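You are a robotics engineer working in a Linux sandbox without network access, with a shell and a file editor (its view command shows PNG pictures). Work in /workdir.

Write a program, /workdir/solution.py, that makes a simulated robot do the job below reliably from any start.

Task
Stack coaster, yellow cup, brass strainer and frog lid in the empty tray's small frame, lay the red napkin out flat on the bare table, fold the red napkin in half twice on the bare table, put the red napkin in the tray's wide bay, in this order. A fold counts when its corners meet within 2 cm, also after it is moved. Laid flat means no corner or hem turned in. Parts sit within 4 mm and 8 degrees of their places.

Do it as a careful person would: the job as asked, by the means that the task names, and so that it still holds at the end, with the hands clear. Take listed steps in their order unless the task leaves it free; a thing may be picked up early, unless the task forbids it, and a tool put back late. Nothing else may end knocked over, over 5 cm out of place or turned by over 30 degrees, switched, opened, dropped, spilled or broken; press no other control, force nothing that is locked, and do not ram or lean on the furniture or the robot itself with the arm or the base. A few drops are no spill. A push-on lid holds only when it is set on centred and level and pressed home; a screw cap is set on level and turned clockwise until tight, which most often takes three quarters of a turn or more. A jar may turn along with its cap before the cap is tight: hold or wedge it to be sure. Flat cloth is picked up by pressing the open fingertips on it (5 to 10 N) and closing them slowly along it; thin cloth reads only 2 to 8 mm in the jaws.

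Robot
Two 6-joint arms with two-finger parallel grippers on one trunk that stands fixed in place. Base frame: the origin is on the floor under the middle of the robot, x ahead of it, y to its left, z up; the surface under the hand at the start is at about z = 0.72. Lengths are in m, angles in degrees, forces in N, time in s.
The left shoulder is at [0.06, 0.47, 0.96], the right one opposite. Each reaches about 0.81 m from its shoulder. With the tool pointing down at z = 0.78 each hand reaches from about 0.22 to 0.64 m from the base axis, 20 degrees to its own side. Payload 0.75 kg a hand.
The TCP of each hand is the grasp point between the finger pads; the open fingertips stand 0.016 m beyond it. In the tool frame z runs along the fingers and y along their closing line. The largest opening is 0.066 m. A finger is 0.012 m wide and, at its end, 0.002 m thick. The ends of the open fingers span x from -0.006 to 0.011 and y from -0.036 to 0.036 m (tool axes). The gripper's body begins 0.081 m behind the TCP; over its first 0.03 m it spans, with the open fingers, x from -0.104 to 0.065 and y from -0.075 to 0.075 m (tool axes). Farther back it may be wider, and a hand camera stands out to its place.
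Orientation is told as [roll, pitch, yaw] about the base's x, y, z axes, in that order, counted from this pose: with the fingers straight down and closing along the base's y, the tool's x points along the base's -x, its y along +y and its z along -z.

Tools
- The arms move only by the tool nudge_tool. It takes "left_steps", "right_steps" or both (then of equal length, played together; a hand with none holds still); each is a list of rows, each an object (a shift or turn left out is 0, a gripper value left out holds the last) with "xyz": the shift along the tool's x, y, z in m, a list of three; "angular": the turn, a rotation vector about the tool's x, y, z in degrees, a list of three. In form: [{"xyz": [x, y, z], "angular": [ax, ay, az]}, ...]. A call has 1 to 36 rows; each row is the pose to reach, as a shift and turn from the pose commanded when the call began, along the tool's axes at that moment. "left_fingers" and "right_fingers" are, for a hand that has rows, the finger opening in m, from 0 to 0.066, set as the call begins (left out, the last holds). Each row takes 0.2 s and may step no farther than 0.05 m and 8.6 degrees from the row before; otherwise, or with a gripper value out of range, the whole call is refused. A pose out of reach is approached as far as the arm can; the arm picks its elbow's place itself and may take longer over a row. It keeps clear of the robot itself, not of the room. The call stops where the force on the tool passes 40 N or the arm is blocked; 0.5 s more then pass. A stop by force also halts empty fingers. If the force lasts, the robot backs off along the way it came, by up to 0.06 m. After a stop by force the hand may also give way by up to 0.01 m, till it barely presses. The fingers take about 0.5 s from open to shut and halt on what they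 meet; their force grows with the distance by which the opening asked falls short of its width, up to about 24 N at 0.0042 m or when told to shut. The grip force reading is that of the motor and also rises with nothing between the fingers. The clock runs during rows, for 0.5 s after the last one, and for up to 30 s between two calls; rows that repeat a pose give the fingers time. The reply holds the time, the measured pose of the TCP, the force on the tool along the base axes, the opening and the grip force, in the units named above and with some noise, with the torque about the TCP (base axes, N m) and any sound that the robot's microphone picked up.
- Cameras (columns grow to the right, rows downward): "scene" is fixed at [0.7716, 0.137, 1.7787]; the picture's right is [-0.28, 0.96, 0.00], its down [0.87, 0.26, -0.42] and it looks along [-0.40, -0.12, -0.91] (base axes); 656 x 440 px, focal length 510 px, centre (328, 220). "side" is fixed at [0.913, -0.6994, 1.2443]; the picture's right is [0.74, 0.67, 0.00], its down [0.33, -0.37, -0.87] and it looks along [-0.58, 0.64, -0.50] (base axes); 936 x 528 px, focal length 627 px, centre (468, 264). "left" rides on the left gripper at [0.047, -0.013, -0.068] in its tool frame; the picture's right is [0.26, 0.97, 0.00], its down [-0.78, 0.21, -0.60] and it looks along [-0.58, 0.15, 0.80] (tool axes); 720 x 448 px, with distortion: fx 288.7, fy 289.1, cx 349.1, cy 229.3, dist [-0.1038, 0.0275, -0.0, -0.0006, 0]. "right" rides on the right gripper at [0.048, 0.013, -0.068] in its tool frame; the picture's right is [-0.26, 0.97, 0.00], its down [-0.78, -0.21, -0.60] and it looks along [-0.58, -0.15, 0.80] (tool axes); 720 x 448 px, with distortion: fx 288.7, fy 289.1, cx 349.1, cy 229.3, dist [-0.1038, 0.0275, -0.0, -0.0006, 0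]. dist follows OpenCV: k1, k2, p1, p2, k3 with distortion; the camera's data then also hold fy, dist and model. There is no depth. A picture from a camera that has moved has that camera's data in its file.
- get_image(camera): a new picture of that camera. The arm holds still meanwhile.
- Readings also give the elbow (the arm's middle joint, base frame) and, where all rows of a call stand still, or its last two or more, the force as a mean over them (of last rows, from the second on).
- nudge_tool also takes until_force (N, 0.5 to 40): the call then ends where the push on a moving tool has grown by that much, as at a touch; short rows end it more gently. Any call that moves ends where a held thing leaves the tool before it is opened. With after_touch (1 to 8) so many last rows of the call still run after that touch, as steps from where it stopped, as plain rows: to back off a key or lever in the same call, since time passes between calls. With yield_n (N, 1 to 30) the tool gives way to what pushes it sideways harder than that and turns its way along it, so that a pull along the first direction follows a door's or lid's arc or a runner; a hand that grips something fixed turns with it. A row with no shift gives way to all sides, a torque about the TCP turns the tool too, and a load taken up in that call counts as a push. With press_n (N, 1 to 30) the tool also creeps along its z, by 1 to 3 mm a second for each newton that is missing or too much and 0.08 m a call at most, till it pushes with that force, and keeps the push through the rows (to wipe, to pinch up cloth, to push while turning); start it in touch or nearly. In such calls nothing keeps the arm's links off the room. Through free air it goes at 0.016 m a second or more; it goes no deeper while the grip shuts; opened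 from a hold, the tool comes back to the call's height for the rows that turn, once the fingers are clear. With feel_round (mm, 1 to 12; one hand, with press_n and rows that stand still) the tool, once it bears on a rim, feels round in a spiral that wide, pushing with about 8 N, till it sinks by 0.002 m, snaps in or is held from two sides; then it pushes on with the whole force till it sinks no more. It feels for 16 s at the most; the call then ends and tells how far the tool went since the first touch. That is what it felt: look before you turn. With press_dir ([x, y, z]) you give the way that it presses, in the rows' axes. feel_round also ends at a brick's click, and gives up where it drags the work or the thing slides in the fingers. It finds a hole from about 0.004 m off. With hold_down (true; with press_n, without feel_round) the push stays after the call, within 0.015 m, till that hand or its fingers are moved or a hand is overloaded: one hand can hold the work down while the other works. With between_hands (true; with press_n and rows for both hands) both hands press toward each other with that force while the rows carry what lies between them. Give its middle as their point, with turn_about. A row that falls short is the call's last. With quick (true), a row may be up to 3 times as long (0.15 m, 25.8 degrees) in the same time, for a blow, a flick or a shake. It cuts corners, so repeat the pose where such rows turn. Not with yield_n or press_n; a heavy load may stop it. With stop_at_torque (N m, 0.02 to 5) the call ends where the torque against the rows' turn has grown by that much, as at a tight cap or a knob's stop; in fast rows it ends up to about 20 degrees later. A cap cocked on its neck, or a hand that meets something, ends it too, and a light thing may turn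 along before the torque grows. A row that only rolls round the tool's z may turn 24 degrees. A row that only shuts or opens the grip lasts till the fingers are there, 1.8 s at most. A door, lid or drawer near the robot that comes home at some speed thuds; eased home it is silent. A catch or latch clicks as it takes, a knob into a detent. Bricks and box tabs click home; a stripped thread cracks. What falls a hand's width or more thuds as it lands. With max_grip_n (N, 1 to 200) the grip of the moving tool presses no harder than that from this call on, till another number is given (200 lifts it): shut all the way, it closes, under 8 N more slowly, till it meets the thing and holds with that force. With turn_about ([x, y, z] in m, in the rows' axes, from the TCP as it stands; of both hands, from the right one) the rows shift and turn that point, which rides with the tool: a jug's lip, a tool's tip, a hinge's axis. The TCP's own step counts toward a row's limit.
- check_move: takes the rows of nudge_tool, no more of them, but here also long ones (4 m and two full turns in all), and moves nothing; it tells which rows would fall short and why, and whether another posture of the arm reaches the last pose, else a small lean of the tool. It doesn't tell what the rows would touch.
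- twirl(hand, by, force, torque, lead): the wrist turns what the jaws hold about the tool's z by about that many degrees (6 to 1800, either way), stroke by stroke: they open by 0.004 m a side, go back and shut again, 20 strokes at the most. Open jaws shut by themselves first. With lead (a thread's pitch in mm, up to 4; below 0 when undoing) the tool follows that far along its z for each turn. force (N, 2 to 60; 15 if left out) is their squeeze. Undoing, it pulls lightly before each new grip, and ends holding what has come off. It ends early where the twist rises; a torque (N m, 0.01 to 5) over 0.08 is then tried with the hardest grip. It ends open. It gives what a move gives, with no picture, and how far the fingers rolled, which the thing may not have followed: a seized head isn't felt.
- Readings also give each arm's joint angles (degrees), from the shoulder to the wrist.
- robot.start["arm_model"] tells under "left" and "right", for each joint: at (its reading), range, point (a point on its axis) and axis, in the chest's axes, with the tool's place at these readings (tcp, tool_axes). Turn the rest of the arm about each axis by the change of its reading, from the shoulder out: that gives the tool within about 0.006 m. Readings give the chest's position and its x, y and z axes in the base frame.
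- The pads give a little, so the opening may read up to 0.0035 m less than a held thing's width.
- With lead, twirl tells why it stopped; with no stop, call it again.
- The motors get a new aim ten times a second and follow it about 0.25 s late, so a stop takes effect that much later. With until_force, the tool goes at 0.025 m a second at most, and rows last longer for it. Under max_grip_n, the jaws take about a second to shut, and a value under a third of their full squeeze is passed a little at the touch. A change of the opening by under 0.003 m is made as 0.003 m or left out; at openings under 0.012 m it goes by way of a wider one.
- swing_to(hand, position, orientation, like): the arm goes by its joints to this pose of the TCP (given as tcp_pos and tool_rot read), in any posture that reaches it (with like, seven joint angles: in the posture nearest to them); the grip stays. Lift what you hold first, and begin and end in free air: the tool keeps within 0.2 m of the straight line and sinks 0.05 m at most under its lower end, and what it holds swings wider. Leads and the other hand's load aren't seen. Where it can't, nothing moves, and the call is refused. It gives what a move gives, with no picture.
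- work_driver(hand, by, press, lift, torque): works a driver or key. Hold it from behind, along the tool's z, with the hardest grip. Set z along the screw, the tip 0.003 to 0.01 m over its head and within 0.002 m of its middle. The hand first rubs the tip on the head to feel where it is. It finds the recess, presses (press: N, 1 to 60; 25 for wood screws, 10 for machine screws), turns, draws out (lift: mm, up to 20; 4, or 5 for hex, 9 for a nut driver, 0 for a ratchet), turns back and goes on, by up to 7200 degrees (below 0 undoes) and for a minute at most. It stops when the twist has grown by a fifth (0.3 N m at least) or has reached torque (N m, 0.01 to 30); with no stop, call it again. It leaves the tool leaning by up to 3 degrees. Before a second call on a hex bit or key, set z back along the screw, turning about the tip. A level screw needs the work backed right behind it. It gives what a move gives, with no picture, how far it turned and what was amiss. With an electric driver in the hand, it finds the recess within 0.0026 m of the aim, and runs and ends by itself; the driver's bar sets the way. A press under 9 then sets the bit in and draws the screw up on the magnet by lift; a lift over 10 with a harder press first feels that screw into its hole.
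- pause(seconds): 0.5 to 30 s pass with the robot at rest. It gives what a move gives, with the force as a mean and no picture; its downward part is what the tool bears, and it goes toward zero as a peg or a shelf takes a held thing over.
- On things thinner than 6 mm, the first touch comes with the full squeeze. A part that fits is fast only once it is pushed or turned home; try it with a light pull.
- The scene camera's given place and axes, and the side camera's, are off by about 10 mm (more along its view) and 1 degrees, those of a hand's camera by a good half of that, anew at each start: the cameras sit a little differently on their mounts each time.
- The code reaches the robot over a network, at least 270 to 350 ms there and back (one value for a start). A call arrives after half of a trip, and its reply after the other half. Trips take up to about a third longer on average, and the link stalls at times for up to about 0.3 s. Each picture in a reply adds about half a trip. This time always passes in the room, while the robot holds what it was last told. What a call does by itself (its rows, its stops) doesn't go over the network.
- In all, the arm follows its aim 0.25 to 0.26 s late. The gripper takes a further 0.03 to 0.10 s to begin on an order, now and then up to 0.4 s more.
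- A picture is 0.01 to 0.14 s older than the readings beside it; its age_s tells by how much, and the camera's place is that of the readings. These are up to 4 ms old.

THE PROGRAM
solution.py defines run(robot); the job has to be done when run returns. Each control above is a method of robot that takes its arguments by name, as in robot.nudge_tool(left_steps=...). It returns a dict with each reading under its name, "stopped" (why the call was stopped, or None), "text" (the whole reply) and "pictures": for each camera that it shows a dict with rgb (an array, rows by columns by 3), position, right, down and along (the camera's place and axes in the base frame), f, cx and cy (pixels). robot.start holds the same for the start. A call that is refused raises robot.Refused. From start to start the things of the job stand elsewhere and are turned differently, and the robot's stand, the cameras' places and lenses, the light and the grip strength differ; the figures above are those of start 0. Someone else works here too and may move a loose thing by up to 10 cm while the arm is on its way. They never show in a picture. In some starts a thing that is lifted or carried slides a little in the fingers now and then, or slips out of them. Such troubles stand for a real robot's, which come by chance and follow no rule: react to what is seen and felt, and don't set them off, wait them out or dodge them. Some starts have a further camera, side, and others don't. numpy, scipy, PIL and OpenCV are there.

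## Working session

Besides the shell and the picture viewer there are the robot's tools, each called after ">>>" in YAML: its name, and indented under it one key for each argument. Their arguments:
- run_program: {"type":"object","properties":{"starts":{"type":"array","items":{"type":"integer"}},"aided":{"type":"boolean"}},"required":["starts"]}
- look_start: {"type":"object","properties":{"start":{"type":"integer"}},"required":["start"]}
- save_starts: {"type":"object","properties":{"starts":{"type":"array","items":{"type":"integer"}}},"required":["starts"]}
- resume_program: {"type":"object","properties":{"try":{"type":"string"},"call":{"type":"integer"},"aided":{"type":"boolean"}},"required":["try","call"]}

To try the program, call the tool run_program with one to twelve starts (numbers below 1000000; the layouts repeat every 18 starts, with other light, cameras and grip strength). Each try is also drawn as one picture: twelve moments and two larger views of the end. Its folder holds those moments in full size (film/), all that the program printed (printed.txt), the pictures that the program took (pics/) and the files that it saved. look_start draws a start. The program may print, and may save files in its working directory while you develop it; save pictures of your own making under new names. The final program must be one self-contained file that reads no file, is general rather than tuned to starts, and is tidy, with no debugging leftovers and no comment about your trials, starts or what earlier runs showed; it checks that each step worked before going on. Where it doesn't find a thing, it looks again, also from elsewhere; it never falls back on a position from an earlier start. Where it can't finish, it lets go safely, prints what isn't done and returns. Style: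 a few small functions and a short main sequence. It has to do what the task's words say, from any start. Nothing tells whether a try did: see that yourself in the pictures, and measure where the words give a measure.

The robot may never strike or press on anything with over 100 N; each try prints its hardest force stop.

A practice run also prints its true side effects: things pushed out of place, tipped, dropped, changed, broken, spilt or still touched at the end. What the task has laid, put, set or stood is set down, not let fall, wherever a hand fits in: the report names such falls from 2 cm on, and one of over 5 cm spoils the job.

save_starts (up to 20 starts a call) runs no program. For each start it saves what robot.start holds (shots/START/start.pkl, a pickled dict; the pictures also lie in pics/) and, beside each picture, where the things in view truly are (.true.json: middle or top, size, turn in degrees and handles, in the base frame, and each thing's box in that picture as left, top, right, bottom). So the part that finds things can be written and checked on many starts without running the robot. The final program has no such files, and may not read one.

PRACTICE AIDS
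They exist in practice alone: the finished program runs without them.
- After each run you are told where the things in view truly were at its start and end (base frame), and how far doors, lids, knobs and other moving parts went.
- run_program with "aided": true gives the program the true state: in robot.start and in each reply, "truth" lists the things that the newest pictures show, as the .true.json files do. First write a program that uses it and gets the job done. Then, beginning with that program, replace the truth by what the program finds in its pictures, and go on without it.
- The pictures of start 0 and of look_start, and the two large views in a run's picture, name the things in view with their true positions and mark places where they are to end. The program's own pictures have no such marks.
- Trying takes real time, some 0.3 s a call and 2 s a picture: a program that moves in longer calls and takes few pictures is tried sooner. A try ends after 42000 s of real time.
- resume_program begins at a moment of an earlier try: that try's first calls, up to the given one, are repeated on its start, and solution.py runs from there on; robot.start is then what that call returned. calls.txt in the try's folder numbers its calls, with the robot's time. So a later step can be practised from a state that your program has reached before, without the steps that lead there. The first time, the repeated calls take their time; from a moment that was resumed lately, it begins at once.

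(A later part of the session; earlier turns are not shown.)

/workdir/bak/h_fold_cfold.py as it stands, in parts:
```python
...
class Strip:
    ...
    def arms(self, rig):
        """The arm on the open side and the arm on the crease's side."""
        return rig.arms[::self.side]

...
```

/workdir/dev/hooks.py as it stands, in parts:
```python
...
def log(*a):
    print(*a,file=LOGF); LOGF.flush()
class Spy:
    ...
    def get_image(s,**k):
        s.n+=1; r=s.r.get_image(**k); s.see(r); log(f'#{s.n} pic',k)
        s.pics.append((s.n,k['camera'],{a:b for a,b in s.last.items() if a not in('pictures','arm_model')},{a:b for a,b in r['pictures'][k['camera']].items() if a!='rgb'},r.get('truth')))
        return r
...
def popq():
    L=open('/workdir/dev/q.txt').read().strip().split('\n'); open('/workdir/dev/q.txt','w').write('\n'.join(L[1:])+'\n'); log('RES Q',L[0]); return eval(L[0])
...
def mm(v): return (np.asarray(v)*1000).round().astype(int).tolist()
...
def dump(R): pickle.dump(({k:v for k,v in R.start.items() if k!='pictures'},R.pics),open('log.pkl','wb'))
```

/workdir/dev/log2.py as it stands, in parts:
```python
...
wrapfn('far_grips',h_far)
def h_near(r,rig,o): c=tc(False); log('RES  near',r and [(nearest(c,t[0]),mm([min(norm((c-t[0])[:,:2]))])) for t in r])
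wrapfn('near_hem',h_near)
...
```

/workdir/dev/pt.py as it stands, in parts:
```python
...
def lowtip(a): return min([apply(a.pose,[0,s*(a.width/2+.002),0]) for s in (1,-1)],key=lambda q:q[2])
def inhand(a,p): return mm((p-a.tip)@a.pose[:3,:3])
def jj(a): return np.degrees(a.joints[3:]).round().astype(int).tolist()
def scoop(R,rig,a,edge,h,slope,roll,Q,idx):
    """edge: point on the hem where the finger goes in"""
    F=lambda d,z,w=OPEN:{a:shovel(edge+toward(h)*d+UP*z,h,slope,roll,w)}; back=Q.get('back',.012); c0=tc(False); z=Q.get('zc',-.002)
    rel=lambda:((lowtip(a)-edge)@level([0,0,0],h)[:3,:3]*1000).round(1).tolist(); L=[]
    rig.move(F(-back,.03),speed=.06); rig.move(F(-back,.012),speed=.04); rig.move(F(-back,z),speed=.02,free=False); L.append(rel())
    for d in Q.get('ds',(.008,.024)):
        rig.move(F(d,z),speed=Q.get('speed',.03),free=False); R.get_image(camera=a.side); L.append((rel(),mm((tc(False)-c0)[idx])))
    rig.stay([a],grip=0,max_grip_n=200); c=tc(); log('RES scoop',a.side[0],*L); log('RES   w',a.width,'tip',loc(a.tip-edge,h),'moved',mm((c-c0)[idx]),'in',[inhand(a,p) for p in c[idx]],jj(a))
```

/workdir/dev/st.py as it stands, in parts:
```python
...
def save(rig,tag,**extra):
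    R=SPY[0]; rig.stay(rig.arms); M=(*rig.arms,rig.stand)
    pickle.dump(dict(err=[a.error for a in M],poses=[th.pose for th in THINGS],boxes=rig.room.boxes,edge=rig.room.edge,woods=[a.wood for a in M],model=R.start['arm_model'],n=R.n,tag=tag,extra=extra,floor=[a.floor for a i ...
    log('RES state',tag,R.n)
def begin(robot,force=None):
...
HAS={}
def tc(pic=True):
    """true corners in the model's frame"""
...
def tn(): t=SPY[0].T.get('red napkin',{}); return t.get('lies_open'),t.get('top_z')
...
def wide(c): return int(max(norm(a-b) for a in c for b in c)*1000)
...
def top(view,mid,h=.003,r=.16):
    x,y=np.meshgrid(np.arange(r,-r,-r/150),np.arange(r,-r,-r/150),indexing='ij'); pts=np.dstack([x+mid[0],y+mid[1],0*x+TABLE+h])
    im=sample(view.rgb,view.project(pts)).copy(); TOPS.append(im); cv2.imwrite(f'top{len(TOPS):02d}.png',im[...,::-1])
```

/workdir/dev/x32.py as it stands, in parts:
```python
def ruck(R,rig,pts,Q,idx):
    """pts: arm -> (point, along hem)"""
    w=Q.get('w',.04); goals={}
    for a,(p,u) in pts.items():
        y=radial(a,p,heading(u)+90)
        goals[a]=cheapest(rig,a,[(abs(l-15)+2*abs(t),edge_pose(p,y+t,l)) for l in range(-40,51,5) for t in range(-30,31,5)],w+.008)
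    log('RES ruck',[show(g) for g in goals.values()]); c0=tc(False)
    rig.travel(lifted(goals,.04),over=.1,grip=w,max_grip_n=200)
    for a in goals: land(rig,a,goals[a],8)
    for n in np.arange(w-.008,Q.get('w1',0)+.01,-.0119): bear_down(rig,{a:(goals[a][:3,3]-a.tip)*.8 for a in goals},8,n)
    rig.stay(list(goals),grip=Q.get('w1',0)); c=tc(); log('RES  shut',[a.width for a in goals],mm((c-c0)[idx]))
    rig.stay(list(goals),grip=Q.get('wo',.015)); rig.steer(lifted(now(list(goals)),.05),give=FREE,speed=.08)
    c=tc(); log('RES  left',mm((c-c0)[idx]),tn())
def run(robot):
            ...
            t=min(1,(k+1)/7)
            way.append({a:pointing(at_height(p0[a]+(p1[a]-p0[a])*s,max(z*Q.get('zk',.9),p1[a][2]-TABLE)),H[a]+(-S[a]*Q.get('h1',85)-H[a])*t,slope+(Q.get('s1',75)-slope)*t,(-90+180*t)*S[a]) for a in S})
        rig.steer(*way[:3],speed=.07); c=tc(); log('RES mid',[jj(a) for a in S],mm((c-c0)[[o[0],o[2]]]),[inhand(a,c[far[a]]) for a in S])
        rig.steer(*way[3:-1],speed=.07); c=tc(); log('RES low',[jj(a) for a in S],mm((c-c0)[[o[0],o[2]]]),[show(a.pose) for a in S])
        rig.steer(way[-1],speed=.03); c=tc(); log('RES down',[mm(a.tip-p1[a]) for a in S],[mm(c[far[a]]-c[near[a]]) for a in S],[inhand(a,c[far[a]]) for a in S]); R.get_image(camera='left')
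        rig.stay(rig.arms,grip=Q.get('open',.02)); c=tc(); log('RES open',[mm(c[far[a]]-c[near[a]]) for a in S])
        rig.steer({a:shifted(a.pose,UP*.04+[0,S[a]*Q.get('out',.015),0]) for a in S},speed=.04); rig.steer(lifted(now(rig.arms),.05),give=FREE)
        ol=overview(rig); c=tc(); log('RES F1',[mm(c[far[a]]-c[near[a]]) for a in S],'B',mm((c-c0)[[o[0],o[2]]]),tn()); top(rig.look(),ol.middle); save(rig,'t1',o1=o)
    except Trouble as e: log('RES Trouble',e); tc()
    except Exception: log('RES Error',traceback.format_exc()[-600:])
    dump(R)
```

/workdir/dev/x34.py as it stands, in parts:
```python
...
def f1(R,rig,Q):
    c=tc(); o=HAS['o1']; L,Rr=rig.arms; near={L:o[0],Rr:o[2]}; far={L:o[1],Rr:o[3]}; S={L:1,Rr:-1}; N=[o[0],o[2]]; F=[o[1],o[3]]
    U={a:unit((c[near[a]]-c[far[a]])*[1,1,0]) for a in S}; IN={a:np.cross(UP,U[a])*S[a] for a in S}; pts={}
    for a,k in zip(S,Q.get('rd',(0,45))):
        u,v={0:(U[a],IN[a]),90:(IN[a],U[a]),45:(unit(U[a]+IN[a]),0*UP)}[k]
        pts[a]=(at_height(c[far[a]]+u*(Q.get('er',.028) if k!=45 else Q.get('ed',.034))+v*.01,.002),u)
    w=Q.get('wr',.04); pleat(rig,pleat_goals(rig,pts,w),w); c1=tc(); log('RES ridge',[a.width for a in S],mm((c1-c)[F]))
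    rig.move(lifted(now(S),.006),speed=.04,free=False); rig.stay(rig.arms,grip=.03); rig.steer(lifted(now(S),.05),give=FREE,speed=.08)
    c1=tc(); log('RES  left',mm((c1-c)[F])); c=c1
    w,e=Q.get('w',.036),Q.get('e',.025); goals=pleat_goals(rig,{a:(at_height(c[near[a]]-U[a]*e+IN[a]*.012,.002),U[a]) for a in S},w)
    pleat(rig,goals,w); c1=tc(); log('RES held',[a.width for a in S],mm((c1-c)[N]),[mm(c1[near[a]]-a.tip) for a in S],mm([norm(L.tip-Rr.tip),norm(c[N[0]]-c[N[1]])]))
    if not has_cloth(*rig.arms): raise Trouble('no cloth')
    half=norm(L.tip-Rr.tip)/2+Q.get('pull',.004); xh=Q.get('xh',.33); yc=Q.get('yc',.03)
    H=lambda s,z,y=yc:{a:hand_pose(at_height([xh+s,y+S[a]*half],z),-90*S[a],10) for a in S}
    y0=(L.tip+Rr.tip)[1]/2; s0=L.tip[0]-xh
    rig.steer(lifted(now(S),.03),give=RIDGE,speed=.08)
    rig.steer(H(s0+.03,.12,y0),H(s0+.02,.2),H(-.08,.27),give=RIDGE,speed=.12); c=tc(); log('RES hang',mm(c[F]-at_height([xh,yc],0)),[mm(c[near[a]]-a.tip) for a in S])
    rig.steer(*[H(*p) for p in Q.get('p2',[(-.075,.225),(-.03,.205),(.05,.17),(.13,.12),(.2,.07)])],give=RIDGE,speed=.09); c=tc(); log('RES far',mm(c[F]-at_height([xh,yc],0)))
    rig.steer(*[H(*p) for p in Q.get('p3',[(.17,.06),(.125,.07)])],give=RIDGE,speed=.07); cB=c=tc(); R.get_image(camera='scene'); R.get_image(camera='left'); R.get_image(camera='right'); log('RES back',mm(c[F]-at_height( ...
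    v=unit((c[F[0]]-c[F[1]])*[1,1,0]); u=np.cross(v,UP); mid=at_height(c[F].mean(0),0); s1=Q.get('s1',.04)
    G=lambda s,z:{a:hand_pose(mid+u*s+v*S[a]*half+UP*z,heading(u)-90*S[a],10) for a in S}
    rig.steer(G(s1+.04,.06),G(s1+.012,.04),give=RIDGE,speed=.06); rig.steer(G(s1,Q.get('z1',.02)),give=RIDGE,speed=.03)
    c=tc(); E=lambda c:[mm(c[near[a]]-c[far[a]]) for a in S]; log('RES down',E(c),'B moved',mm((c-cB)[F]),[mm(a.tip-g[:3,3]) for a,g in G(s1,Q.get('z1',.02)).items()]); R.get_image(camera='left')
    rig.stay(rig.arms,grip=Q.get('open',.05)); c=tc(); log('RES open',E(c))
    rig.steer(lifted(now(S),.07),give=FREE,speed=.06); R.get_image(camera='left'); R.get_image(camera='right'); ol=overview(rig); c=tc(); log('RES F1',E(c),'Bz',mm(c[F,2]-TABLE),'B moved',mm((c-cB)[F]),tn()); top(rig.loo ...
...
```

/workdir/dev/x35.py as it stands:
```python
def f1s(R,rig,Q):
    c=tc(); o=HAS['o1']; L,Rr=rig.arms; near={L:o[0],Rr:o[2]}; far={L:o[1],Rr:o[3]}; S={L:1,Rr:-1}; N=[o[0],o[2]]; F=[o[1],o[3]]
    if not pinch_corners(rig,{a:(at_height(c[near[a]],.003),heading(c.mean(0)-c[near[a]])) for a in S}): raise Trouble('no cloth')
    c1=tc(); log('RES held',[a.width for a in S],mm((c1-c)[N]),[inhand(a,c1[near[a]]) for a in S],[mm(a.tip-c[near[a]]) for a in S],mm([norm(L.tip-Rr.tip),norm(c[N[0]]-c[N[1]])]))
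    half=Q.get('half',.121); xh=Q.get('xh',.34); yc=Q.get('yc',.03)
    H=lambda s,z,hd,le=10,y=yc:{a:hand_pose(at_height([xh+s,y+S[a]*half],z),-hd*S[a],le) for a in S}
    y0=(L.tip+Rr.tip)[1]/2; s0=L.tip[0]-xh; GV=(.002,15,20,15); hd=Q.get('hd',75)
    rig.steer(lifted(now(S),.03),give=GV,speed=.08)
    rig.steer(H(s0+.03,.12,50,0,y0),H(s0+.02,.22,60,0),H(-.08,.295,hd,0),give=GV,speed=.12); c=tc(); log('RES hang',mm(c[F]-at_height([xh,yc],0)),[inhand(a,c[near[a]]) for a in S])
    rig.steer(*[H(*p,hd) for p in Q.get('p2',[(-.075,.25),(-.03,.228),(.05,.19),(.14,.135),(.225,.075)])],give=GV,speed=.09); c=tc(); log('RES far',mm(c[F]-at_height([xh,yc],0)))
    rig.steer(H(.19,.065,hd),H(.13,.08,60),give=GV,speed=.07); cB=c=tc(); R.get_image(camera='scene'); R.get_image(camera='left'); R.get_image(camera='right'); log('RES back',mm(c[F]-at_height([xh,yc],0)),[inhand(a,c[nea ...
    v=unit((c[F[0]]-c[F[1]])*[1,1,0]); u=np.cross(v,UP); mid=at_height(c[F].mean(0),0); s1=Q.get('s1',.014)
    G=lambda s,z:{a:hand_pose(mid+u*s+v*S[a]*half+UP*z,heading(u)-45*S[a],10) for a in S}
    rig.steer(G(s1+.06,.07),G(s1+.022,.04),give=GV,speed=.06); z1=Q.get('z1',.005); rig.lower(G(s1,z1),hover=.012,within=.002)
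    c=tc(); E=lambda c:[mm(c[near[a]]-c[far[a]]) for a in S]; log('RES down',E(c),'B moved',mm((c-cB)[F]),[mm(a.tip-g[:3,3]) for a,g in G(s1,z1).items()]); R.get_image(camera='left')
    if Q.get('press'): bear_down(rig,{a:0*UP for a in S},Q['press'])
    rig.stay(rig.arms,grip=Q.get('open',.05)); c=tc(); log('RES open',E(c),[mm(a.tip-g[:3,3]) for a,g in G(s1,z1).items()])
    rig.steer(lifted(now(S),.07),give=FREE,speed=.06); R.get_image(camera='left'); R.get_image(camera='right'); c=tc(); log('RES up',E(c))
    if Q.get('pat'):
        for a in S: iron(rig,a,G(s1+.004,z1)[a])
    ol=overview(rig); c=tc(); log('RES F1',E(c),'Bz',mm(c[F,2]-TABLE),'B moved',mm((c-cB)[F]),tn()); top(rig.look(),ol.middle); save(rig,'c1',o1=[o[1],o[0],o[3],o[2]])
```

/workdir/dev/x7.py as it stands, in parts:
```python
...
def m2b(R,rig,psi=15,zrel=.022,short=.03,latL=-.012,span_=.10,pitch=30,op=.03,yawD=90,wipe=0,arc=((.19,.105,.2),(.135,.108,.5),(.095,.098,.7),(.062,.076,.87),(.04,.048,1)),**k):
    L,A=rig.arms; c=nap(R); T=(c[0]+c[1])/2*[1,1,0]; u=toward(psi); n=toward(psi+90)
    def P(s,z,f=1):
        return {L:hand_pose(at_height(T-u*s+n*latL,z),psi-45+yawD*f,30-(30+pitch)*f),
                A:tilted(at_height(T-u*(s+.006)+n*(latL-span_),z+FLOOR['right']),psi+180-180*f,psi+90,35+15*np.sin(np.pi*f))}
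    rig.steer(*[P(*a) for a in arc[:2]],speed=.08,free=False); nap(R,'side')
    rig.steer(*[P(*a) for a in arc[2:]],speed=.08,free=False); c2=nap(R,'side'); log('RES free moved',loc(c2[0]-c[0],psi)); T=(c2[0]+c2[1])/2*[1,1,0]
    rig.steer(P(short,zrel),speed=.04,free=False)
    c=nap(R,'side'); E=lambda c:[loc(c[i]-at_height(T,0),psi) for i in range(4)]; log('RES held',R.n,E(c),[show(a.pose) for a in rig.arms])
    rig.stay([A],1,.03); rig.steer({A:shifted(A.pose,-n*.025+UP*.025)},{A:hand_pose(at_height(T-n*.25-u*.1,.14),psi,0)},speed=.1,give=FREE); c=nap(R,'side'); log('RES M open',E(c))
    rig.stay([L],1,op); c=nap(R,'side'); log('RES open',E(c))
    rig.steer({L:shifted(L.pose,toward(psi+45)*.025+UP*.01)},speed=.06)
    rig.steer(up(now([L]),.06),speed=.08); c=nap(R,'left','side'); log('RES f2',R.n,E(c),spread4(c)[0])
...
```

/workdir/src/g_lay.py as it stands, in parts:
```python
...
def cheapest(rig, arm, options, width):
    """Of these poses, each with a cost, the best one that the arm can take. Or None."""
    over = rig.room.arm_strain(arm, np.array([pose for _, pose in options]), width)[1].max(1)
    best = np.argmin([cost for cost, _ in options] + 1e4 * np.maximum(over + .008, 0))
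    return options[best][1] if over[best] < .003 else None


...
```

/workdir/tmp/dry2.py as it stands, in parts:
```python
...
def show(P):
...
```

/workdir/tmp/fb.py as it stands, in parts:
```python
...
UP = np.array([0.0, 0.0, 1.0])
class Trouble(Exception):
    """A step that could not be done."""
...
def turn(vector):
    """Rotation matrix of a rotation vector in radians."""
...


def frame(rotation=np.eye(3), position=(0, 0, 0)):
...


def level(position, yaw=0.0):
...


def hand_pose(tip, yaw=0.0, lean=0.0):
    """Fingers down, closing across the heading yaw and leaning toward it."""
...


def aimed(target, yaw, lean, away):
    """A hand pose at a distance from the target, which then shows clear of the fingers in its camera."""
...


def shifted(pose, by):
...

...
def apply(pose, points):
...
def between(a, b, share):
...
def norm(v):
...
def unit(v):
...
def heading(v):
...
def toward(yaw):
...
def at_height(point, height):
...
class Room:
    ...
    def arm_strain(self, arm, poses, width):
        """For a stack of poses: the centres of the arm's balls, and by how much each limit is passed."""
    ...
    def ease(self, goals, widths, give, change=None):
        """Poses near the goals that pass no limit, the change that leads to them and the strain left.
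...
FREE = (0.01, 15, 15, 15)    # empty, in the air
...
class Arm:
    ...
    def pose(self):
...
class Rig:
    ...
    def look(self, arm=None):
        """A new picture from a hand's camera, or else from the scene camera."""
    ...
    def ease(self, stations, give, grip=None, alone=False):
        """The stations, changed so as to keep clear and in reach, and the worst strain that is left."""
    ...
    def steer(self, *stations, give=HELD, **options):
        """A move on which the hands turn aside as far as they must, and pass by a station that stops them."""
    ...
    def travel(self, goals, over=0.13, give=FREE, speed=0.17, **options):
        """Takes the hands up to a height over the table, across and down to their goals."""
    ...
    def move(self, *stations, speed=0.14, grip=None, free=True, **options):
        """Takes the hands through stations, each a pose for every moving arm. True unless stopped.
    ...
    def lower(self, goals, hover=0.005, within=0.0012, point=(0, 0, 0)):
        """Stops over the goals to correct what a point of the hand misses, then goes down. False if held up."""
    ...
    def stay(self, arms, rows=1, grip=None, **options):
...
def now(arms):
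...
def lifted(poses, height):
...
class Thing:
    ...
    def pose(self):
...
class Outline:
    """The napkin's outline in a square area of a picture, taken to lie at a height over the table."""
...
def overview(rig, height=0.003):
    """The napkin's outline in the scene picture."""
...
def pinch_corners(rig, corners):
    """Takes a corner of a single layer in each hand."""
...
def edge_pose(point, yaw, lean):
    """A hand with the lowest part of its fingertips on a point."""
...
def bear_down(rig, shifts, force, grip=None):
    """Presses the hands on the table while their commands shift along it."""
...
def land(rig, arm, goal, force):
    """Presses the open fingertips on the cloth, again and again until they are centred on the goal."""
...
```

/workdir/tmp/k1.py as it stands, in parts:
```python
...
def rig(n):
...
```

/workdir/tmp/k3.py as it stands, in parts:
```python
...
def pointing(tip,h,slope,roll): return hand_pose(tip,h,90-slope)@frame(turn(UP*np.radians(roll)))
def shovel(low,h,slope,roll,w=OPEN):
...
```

View /workdir/tmp/v.png

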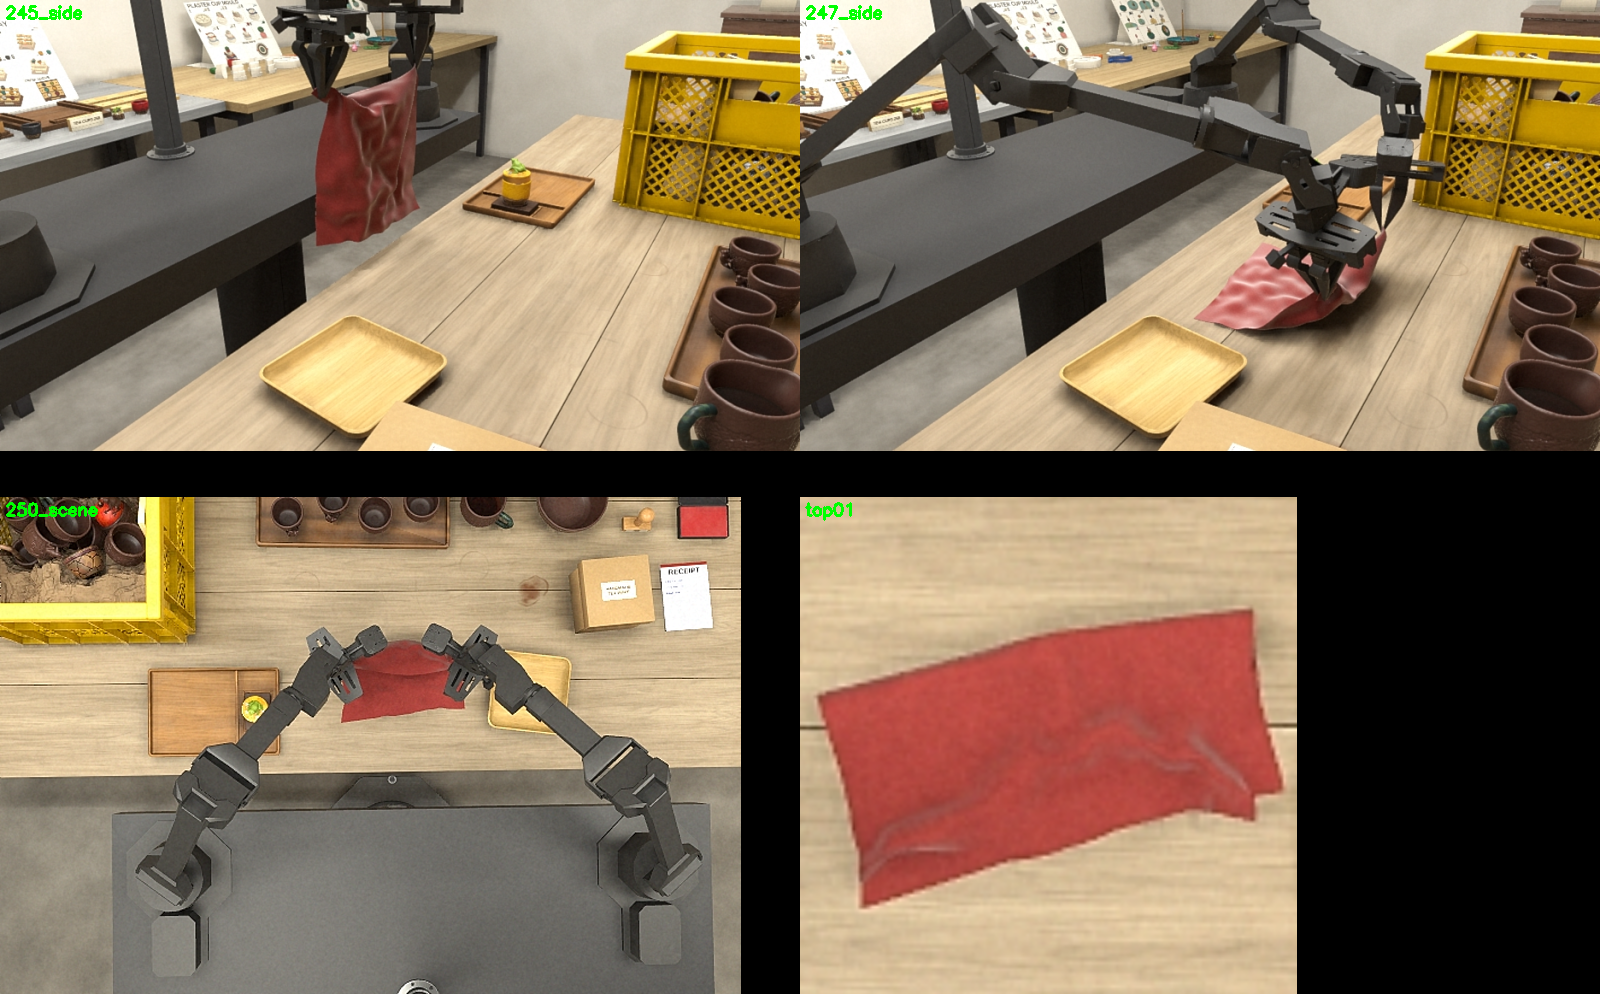

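```bash
cd /workdir && cat > dev/x36.py <<'EOF'
GV=(.002,15,20,15)
def hem_at(rig,site,s,z,turn_=60,half=.121,lean=10):
    return {a:site@hand_pose([s,half*k,z],-turn_*k,lean) for a,k in zip(rig.arms,(1,-1))}
def cf(R,rig,Q):
    c=tc(); o=HAS['o1']; L,Rr=rig.arms; near={L:o[0],Rr:o[2]}; far={L:o[1],Rr:o[3]}; S={L:1,Rr:-1}; N=[o[0],o[2]]; F=[o[1],o[3]]; side=Q.get('side',1)
    if not pinch_corners(rig,{a:(at_height(c[near[a]],.003),heading(c.mean(0)-c[near[a]])) for a in S}): raise Trouble('no cloth')
    c1=tc(); log('RES held',[a.width for a in S],[inhand(a,c1[near[a]]) for a in S],mm([norm(L.tip-Rr.tip),norm(c[N[0]]-c[N[1]])]))
    site=level(at_height([Q.get('xs',.425),Q.get('ys',.04)],0),-15*side); inv=np.linalg.inv(site); half=Q.get('half',.121); hd=Q.get('hd',55)
    H=lambda s,z,t=hd:hem_at(rig,site,s,z,t,half); LC=lambda p:mm(apply(inv,p))
    rig.steer(lifted(now(S),.03),give=GV,speed=.08); P0=now(S)
    rig.steer({a:shifted(P0[a],[.02,0,.1]) for a in S},{a:shifted(between(P0[a],H(-.1,.03)[a],.4),UP*.19) for a in S},H(-.1,.29),give=GV,speed=.12); c=tc(); log('RES hang',LC(c[F]))
    rig.steer(*[H(*p) for p in Q.get('p2',[(-.095,.25),(-.055,.228),(.025,.19),(.115,.135),(.2,.075)])],give=GV,speed=.09); c=tc(); log('RES far',LC(c[F]),[show(a.pose) for a in S])
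    rig.steer(H(.165,.065),H(.11,.08),give=GV,speed=.07); cB=c=tc(); R.get_image(camera='scene'); log('RES back',LC(c[F]),[inhand(a,c[near[a]]) for a in S])
    E=lambda c:[mm((c[near[a]]-c[far[a]])@site[:3,:3]) for a in S]
    def over(c): return level(at_height(c[F].mean(0),0),heading(c[F[0]]-c[F[1]])-90)
    G=lambda c,s,z:hem_at(rig,over(c),s,z,45,half); s1=Q.get('s1',.010)
    rig.steer(G(c,s1+.055,.07),G(c,s1+.025,.045),G(c,s1+.014,.025),give=GV,speed=.06); c=tc(); R.get_image(camera='left'); R.get_image(camera='right'); log('RES near',E(c),'B moved',mm((c-cB)[F]))
    z1=Q.get('z1',.008); rig.steer(G(c,s1,z1+.008),give=GV,speed=.04); c=tc(); log('RES low',E(c),'B moved',mm((c-cB)[F]))
    g=rig.ease([G(c,s1,z1)],GV)[0][0]; rig.lower(g,hover=.006,within=.002)
    c=tc(); log('RES down',E(c),'B moved',mm((c-cB)[F]),[mm(a.tip-p[:3,3]) for a,p in g.items()]); R.get_image(camera='left'); R.get_image(camera='right')
    rig.stay(rig.arms,grip=Q.get('open',.04)); c=tc(); log('RES open',E(c))
    rig.steer(lifted(now(S),.07),give=FREE,speed=.06); R.get_image(camera='left'); R.get_image(camera='right')
    ol=overview(rig); c=tc(); log('RES F1',E(c),'B',LC(c[F]),tn()); top(rig.look(),ol.middle)
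    HAS['pairs']=[[o[0],o[1]],[o[2],o[3]]]; save(rig,'c1',o1=o,pairs=HAS['pairs'])
def strip(side):
    """true frame of the strip: origin at the grasped open corner, u along, v toward the crease"""
    c=tc(False); far,near=HAS['pairs'][::side]; D=c[near].mean(0); u=unit((c[far].mean(0)-D)*[1,1,0]); v=np.cross(u,UP)*side
    return at_height(D,0),u,v,near,far
def ridge(R,rig,Q):
    side=Q.get('side',1); A,B=rig.arms[::side]; c0=tc(); D,u,v,near,far=strip(side); UV=lambda p:mm(np.asarray(p)@np.array([u,v,UP]).T)
    w=Q.get('w',.064); e=max((c0[near]-D)@u)+w/2+Q.get('e',.011); inset=max((c0[near]-D)@v)+Q.get('inset',.011); p=at_height(D+u*e+v*inset,.004)
    goal=cheapest(rig,A,[(abs(l-Q.get('lean',5))+3*abs(t),edge_pose(p,heading(v)+t,l)) for l in range(-20,41,5) for t in range(-15,16,5)],w)
    log('RES ridge',show(goal),UV(c0[near]-D),mm([e,inset])); f=Q.get('force',8)
    rig.travel({A:shifted(goal,UP*.04)},over=.1,grip=w,max_grip_n=200); land(rig,A,goal,f)
    for n in Q.get('ws',(.052,.04,.028,.016)): bear_down(rig,{A:(goal[:3,3]-A.tip)*.8},f,n)
    if Q.get('shut',1): rig.stay([A],grip=0)
    c=tc(); log('RES  shut',A.width,UV((c-c0)[near]),UV(A.tip-goal[:3,3]))
    if Q.get('wo',.026): rig.stay([A],grip=Q.get('wo',.026))
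    mid=A.tip; rig.steer(lifted(now([A]),.06),give=FREE,speed=.06); c=tc(); R.get_image(camera=A.side); log('RES  left',UV((c-c0)[near]),UV((c-c0)[far]),tn())
    HAS['ridge']=(at_height(D+u*((mid-D)@u)+v*min((c[near]-D)@v),0),u,v)
def sc(R,rig,Q):
    side=Q.get('side',1); A,B=rig.arms[::side]; edge,u,v=HAS['ridge']; c0=tc(False); near,far=strip(side)[3:]; UV=lambda p:mm(np.asarray(p)@np.array([u,v,UP]).T)
    w,slope,h=Q.get('wg',.05),Q.get('slope',33),heading(v)+Q.get('skew',0); z=Q.get('zc',.003)
    F=lambda d,zz,a=0:{A:shovel(edge+u*(a-.0025)+v*d+UP*zz,h,slope,90*side,w)}
    rig.travel(F(-.02,.05),over=.12,grip=w); rig.move(F(-.015,.02),speed=.06); rig.move(F(-.012,.01),speed=.04); tc(); R.get_image(camera=A.side); L=[UV(lowtip(A)-edge)]
    rig.move(F(-.008,z),speed=.02,free=False); L.append(UV(lowtip(A)-edge))
    for d,a in Q.get('ds',((.012,0),(.026,0))):
        rig.move(F(d,z,a),speed=Q.get('speed',.03),free=False); R.get_image(camera=A.side); L.append((UV(lowtip(A)-edge),UV((tc()-c0)[near])))
    log('RES scoop',*L); rig.stay([A],grip=0,max_grip_n=200); c=tc(); R.get_image(camera=A.side)
    log('RES   w',A.width,'tip',UV(A.tip-edge),'moved',UV((c-c0)[near]),'in',[inhand(A,p) for p in c[near]],jj(A))
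def tilted(tip,yaw,to,tilt,lean=0): return frame(turn(-toward(to+90)*np.radians(tilt))@hand_pose(tip,yaw,lean)[:3,:3],tip)
def mg(R,rig,Q):
    side=Q.get('side',1); A,B=rig.arms[::side]; edge,u,v=HAS['ridge']; c0=tc(False); near,far=strip(side)[3:]; UV=lambda p:mm(np.asarray(p)@np.array([u,v,UP]).T)
    guess=at_height(edge-u*.04+v*.14,0); rig.travel({B:aimed(guess,heading(u),20,.09)},grip=.04); ol=Outline(rig.look(B),guess,.07,.006)
    rim=ol.rim[ol.real&(norm((ol.rim-guess)[:,:2])<.06)]; end=min(rim[rim@v>max(rim@v)-.025]@u); out=max(rim[rim@u<end+.035]@v); M=at_height(u*end+v*out,0); log('RES M',UV(M-edge))
    w,tilt=Q.get('wM',.04),Q.get('tilt',20)
    def P(d,z,lean):
        g=tilted([0,0,0],heading(u),heading(-v),tilt,lean); low=min([apply(g,[x,y*(w/2+.002),0]) for x in (-.006,.011) for y in (1,-1)],key=lambda q:q[2])
        return shifted(g,M+u*Q.get('along',.016)+v*d+UP*z-low)
    lean=next((l for l in range(0,46,5) if rig.room.arm_strain(B,P(.012,0,l)[None],w)[1].max()<-.002),45)
    rig.steer({B:P(.012,.03,lean)},give=GV); rig.lower({B:P(.008,.001,lean)},hover=.012,within=.003); rig.move({B:P(-Q.get('deep',.004),.001,lean)},speed=.04,free=False); tc()
    rig.stay([B],grip=0,max_grip_n=200); c=tc(); R.get_image(camera=B.side); log('RES M pinch',B.width,lean,UV(B.tip-M),UV(B.tip-A.tip),'moved',UV((c-c0)[near]))
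def pt(R,rig,Q):
    side=Q.get('side',1); A,B=rig.arms[::side]; edge,u,v=HAS['ridge']; c0=c=tc(); near,far=strip(side)[3:]; UV=lambda p:mm(np.asarray(p)@np.array([u,v,UP]).T); hv=heading(v); hu=heading(u)
    ih=(c[near].mean(0)-A.tip)@A.pose[:3,:3]; ear=Q.get('ear',np.hypot(ih[0],ih[1])); depth=-ih[2]; span=Q.get('span',.135)-depth-.012; slope0=Q.get('slope',33); s1=Q.get('s1',42)
    def st(T,a,z,f,dm=0):
        """T: target corner; a: how far the held corner is short of it"""
        p=at_height(T,z)-u*a+v*depth; tipA=p-u*ear*(2*f-1); tipB=p+v*span-u*(.016*(2*f-1)+dm)
        return {A:pointing(tipA,hv,slope0+(s1-slope0)*min(1,2*f),side*(90-180*f)),B:tilted(tipB+UP*.004,hu-side*Q.get('yawM',170)*f,heading(tipB-B.shoulder),Q.get('leanM',20))}
    T0=c[far].mean(0); drag=Q.get('drag',.1); T=T0-u*drag; Ln=(T0-c[near].mean(0))@u
    rig.steer(lifted(now(rig.arms),.03),give=GV,speed=.06)
    rig.steer(st(T,.275-drag,.075,.1),st(T,.27-drag+Q.get('more',.0),.135,.3),give=GV,speed=.07); c=tc(); log('RES up',UV((c-c0)[far]),[inhand(A,p) for p in c[near]],[a.width for a in rig.arms],UV(A.tip-c[far].mean(0)))
    for k,way in enumerate(Q.get('arc',[[(.15,.125,.45),(.105,.105,.6)],[(.065,.08,.78),(.035,.05,.92)],[(.012,.028,1)],[(0,.016,1)]])):
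        T=c[far].mean(0); rig.steer(*[st(T,*p) for p in way],give=GV,speed=.06); c=tc(); log('RES turn',k,UV((c-c0)[far]),UV(c[near]-c[far].mean(0)),[show(a.pose) for a in rig.arms])
        if k==1: R.get_image(camera='scene')
    E=lambda c:UV(c[far+near]-at_height(c[far].mean(0),0)); R.get_image(camera=A.side); R.get_image(camera=B.side)
    rig.stay([B],grip=.03); rig.steer({B:shifted(B.pose,v*.01+UP*.05)},speed=.06,give=FREE); c=tc(); log('RES M open',E(c))
    rig.stay([A],grip=Q.get('op',.016)); c=tc(); log('RES open',E(c))
    rig.steer({A:shifted(A.pose,-v*.03+UP*.008)},speed=.04,give=GV); rig.steer(lifted(now([A]),.07),give=FREE); c=tc(); log('RES out',E(c))
    ol=overview(rig); c=tc(); log('RES F2',E(c),wide(c),tn()); top(rig.look(),ol.middle,.006,.12); save(rig,'c2',o1=HAS['o1'],pairs=HAS['pairs'])
def run(robot):
    Q=popq(); R,rig,tag,X=begin(robot); HAS.update(rig=rig,**X)
    try:
        for f in Q.get('do','f1').split(): globals()[f](R,rig,Q)
    except Trouble as e: log('RES Trouble',e); tc()
    except Exception: log('RES Error',traceback.format_exc()[-600:])
    dump(R)
EOF
echo "dict(do='cf ridge sc mg pt')" > dev/q.txt; ./build.sh dev/st.py dev/pt.py dev/x36.py; cat build.sh; cat dev/q.txt
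```

```text
1976 solution.py
#!/bin/sh
# usage: build.sh [dev main]; without argument: the final program
cd /workdir
if [ -n "$1" ]; then cat src/*.py dev/hooks.py "$@" > solution.py; else cat src/*.py > solution.py; fi
python3 -m py_compile solution.py && wc -l solution.py
dict(do='cf ridge sc mg pt')
```

>>> resume_program:
  try: "runs/167_start77"
  call: 193
  aided: true

```text
start 77: the program ran to its end; ended at 461 s after 73 calls; force stops 0; side effects: none; picture: runs/182_start77/film.png
truly, at the start (base frame, m): wooden coaster middle [0.535, 0.364, 0.728], turned 6.0 degrees; yellow guest cup middle [0.655, 0.22, 0.745], turned 102.0 degrees; brass strainer middle [0.438, 0.171, 0.736], turned 28.0 degrees; frog lid middle [0.332, 0.219, 0.737], turned -62.0 degrees; red napkin middle [0.416, -0.261, 0.738], its own corners [[0.35, -0.178, 0.749], [0.328, -0.314, 0.748], [0.483, -0.345, 0.725], [0.498, -0.195, 0.73]], 31% lying open; bare table top [0.493, 0.14, 0.72], turned -90.0 degrees; tray's wide bay top [0.385, 0.464, 0.726], turned -90.0 degrees; guest tray middle [0.385, 0.42, 0.728], turned -90.0 degrees; bamboo dish middle [0.419, -0.262, 0.731], turned -97.0 degrees; spare wooden slat middle [0.692, 0.485, 0.886], turned -90.0 degrees; white tea cup middle [0.702, 0.558, 0.872], turned 145.0 degrees; purple-banded tea cup middle [0.665, 0.635, 0.876], turned 171.0 degrees; white-rimmed tasting cup middle [0.795, 0.253, 0.754], turned -160.0 degrees
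truly, at the end (base frame, m): wooden coaster middle [0.385, 0.326, 0.734], turned 90.0 degrees; yellow guest cup middle [0.386, 0.325, 0.765], turned 50.0 degrees; brass strainer middle [0.385, 0.324, 0.784], turned 41.0 degrees; frog lid middle [0.385, 0.323, 0.811], turned -25.0 degrees; red napkin middle [0.465, 0.01, 0.725], its own corners [[0.386, 0.14, 0.721], [0.397, 0.137, 0.722], [0.402, -0.068, 0.721], [0.403, -0.086, 0.721]], 46% lying open; bare table top [0.493, 0.14, 0.72], turned -90.0 degrees; tray's wide bay top [0.385, 0.464, 0.726], turned -90.0 degrees; bamboo dish middle [0.419, -0.262, 0.731], turned -97.0 degrees; tea serving jug middle [0.813, -0.169, 0.764], turned -130.0 degrees; black tasting cup middle [0.824, -0.03, 0.756], turned 125.0 degrees; box lid middle [0.62, -0.43, 0.806], turned -85.0 degrees; moss-glazed tasting cup middle [0.799, 0.069, 0.754], turned 150.0 degrees; gift box middle [0.62, -0.43, 0.768], turned -85.0 degrees; wooden tea tray middle [0.815, 0.115, 0.73], turned -91.0 degrees
```

```bash
cd /workdir && grep ^RES runs/182_start77/dev.txt; cat tmp/cs.py; python3 tmp/cs.py 182 16 4
```

```text
RES Q dict(do='cf ridge sc mg pt')
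RES held [0.002, 0.0016] [[19, 1, -2], [14, 3, -5]] [237, 270]
RES hang [[-98, 127, 38], [-64, -140, 67]]
RES far [[-4, 127, 1], [28, -146, 1]] ['hd-64 t36>-49', 'hd39 t15>39']
RES back [[-4, 127, 1], [27, -146, 1]] [[18, 0, -1], [15, 3, -5]]
RES near [[28, 0, 29], [10, 11, 32]] B moved [[-15, 1, 0], [2, 1, 0]]
RES low [[20, 6, 13], [-4, 5, 18]] B moved [[-39, 0, 0], [5, 1, 0]]
RES down [[19, 4, 9], [-6, 7, 11]] B moved [[-58, -3, 0], [7, -1, 0]] [[3, -2, 4], [0, 0, 1]]
RES open [[13, 2, 1], [-5, 7, 5]]
RES F1 [[13, 2, 1], [-5, 7, 5]] B [[-61, 110, 1], [34, -145, 1]] (0.49, 0.741)
RES state c1 234
RES ridge hd-11 t40>-11 [[4, -1, 6], [-4, 1, 1]] [47, 12]
RES  shut 0.0086 [[37, 2, -5], [26, 2, 0]] [-3, -1, -1]
RES  left [[39, -13, -5], [29, -15, 0]] [[-18, -12, 0], [-16, -10, 0]] (0.46, 0.748)
RES scoop [-7, -11, 26] [-10, -6, 29] ([-17, 16, 50], [[0, 0, 0], [0, 0, 0]]) ([-17, 30, 58], [[0, 0, 0], [0, 0, 0]])
RES   w 0.0 tip [-16, 44, 81] moved [[0, 0, 0], [0, 0, 0]] in [[22, -90, 3], [4, -91, 4]] [-61, 64, 13]
RES  STRAIN 15.1 ['hd-266 t20>94']
RES Trouble no clear way for the arms
import sys,glob
from PIL import Image,ImageDraw
# cs.py RUN N [cols] [box]: the last N side (cropped) and hand pictures
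r=sorted(glob.glob(f'runs/{sys.argv[1]}_*'))[0]; n=int(sys.argv[2]); cols=int(sys.argv[3]) if len(sys.argv)>3 else 4
pat=sys.argv[4].split('|') if len(sys.argv)>4 else ['side','left','right']
box=eval(sys.argv[5]) if len(sys.argv)>5 else (370,190,690,410)
fs=[f for f in sorted(glob.glob(r+'/pics/*.png')) if any(p in f.split('/')[-1] for p in pat)][-n:]
w=1500//cols; h=w*11//16; W=Image.new('RGB',(w*cols,h*((len(fs)+cols-1)//cols)))
for i,f in enumerate(fs):
    m=Image.open(f); m=m.crop(box) if 'side' in f else m.crop((200,60,520,280)) if 'scene' in f else m
    m=m.resize((w,h),Image.LANCZOS); ImageDraw.Draw(m).text((3,3),f.split('/')[-1][:-4],fill=(0,255,0)); W.paste(m,(i%cols*w,i//cols*h))
W.save('tmp/v.png')
```

View /workdir/tmp/v.png

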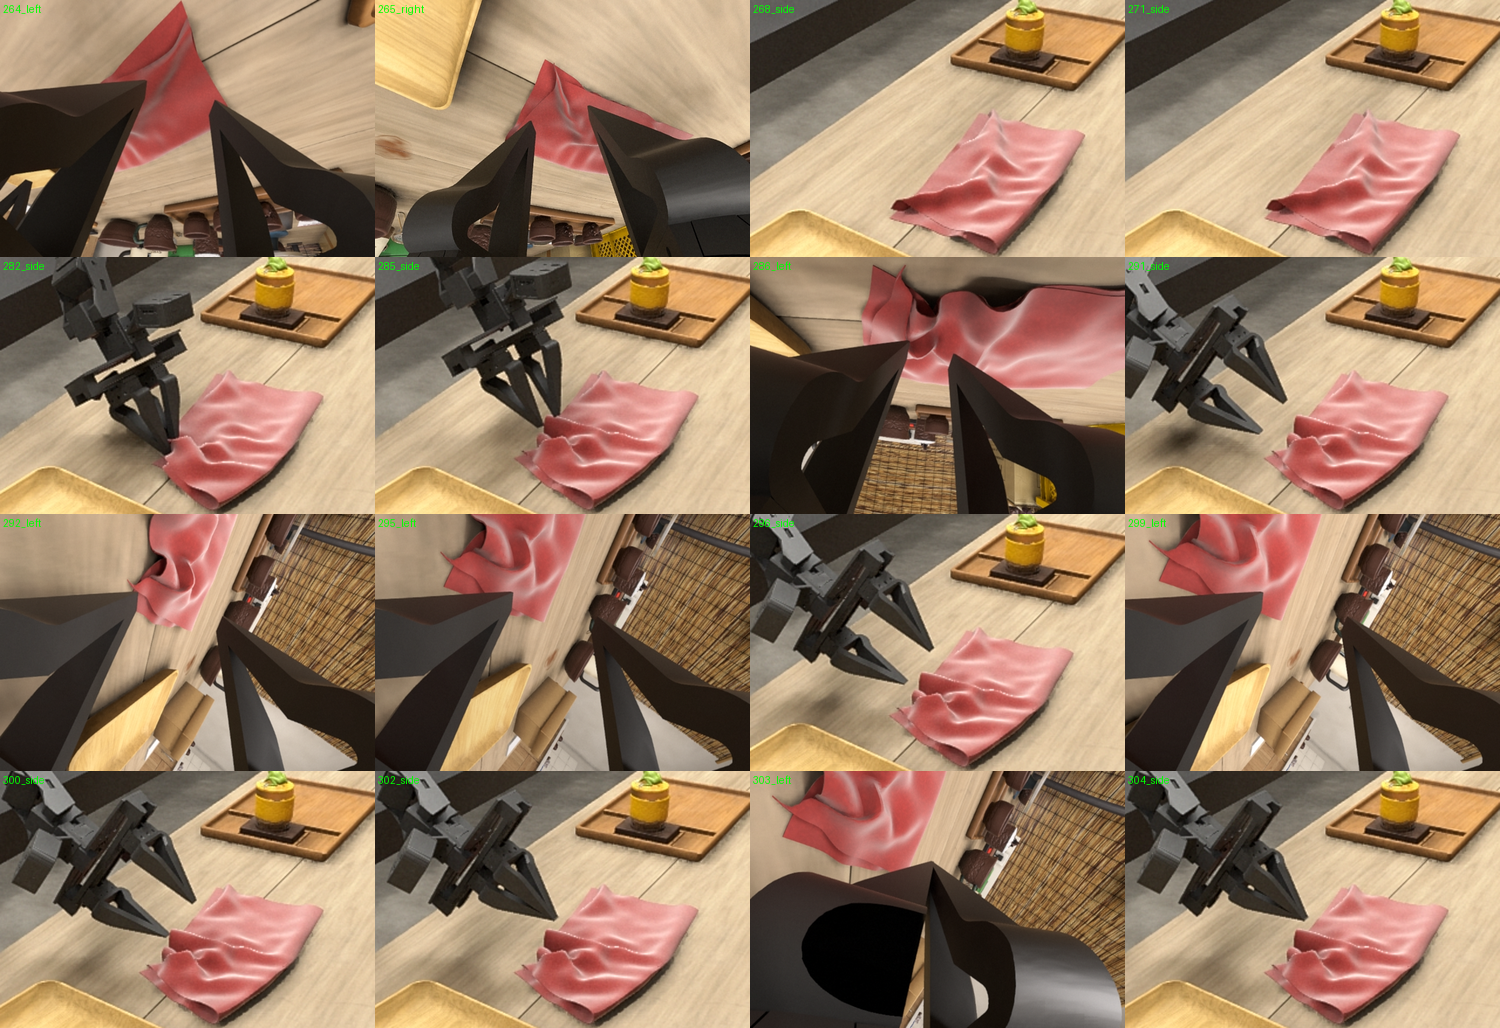

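```bash
cd /workdir && grep ^RES runs/179_start77/dev.txt | cut -c1-220; grep -h "RES corners" runs/177_start77/dev.txt; sed -n '/^ *29[0-9]/p' runs/182_start77/calls.txt | cut -c1-250 | head; python3 tmp/cs.py 182 30 6 side "(400,100,760,420)"
```

```text
RES Q dict()
RES goals ['hd-85 t10>-85', 'hd49 t20>49']
RES ridge [0.002, 0.0018] [[-22, 2, -5], [-8, 16, -2]]
RES  left [[0, 1, -4], [-1, 6, -1]]
RES goals ['hd-85 t10>-85', 'hd-266 t10>94']
RES held [0.0068, 0.0065] [[11, 0, -3], [26, 7, 3]] [[-15, 19, -2], [2, -19, 1]] [233, 278]
RES hang [[-80, 139, 31], [-80, -129, 34]] [[-5, 6, -18], [-1, -25, 6]]
RES far [[-9, 140, 1], [-9, -130, 1]]
RES back [[-9, 140, 1], [-9, -130, 2]] [[-5, 6, -19], [-1, -23, 7]]
RES down [[44, -7, 1], [42, -8, 30]] B moved [[-5, -2, 0], [0, 0, 0]] [[2, -1, 2], [2, 0, 5]]
RES open [[44, -6, 1], [39, -12, 9]]
RES F1 [[44, -6, 1], [39, -12, 9]] Bz [1, 3] B moved [[-6, -2, 0], [0, 0, 1]] (0.5, 0.749)
RES state c1 264
RES corners [[267, 160, 4], [534, 182, 5], [281, -110, 6], [544, -91, 3]]
```

View /workdir/tmp/v.png

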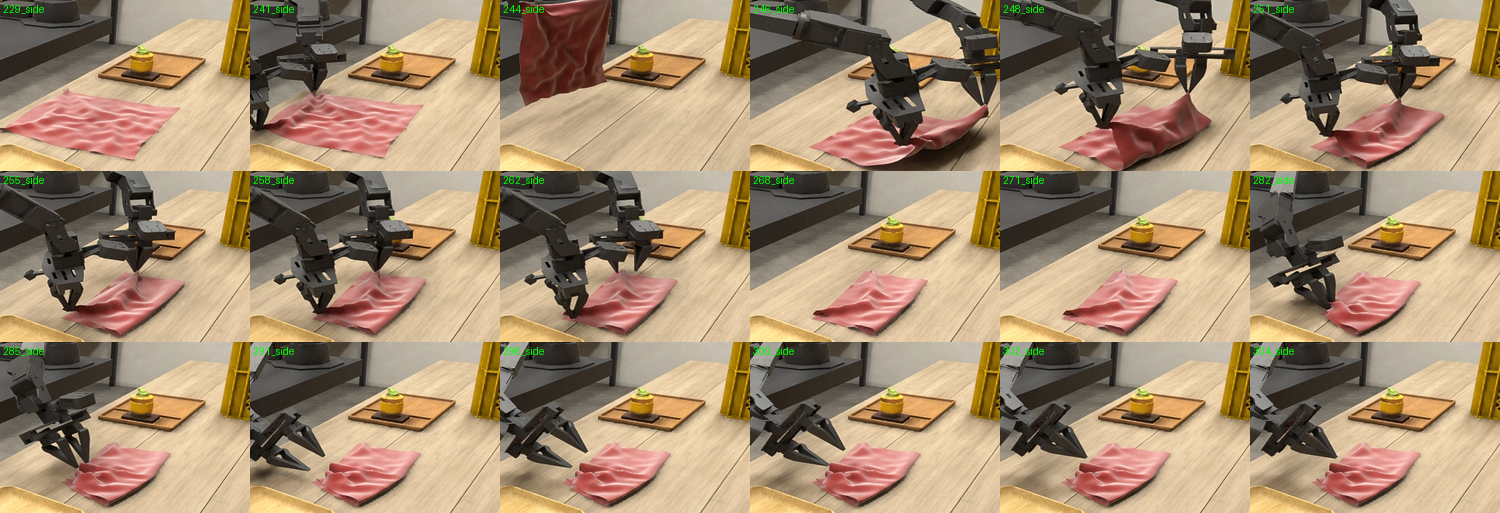

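```bash
cd /workdir && python3 - <<'EOF'
import re
s=open('dev/x36.py').read()
a=s.index("    rig.steer(H(.165,.065),H(.11,.08)"); b=s.index("    z1=Q.get('z1'")
s=s[:a]+'''    xB={a:apply(inv,c[far[a]])[0] for a in S}; m={a:np.clip(xB[a]+.005,-.005,.04)*Q.get('mk',.7) for a in S}; r0=Q.get('r',.124)
    def arc(ang,dr=0): return {a:H(xB[a]+.136+(r0+dr-m[a])*np.cos(np.radians(ang)),(r0+dr-m[a])*np.sin(np.radians(ang)))[a] for a in S}
    rig.steer(H(.225,.045),H(.21,.06),arc(65,-.02),arc(90),give=GV,speed=.07); c=tc(); log('RES peel',LC(c[F]),mm(list(m.values())))
    rig.steer(arc(115,-.002),arc(140,-.004),give=GV,speed=.07); cB=c=tc(); R.get_image(camera='scene'); log('RES back',LC(c[F]),[inhand(a,c[near[a]]) for a in S])
    E=lambda c:[mm((c[near[a]]-c[far[a]])@site[:3,:3]) for a in S]
    def over(c): return level(at_height(c[F].mean(0),0),heading(c[F[0]]-c[F[1]])-90)
    G=lambda c,s,z:hem_at(rig,over(c),s,z,45,half); s1=Q.get('s1',.010)
    rig.steer(G(c,s1+.025,.05),G(c,s1+.014,.025),give=GV,speed=.06); c=tc(); R.get_image(camera='left'); R.get_image(camera='right'); log('RES near',E(c),'B moved',mm((c-cB)[F]))
'''+s[b:]
s=s.replace("side=Q.get('side',1); A,B=rig.arms[::side]; c0=tc(); D,u,v,near,far=strip(side)","side=Q.get('side',1); B,A=rig.arms[::side]; c0=tc(); D,u,v,near,far=strip(side)")
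s=s.replace("    HAS['ridge']=(at_height(D+u*((mid-D)@u)+v*min((c[near]-D)@v),0),u,v)","    HAS['ridge']=(at_height(D+u*((mid-D)@u)+v*min((c[near]-D)@v),0),u,v); rig.steer({A:shifted(A.pose,v*.06-u*.1+UP*.04)},give=FREE)")
s=s.replace("    rig.travel(F(-.02,.05),over=.12,grip=w)","""    h=next((h-side*t for t in range(0,31,5) if rig.room.arm_strain(A,np.array([shovel(edge+v*d+UP*z,h-side*t,slope,90*side,w) for d in (-.015,.03)]),w)[1][:,:5].max()<0),h); log('RES heading',round(heading(v)),round(h),mm(edge))
    rig.travel(F(-.02,.05),over=.12,grip=w)""")
s=s.replace("ih=(c[near].mean(0)-A.tip)@A.pose[:3,:3]; ear=Q.get('ear',np.hypot(ih[0],ih[1])); depth=-ih[2]","ih=c[near].mean(0)-A.tip; ear=Q.get('ear',np.hypot(ih@u,ih[2]*.8)); depth=max(-ih@v,.01); log('RES ear',mm([ear,depth]))")
open('dev/x36.py','w').write(s)
EOF
echo "dict(do='cf ridge sc mg pt')" > dev/q.txt; ./build.sh dev/st.py dev/pt.py dev/x36.py
```

```text
1980 solution.py
```

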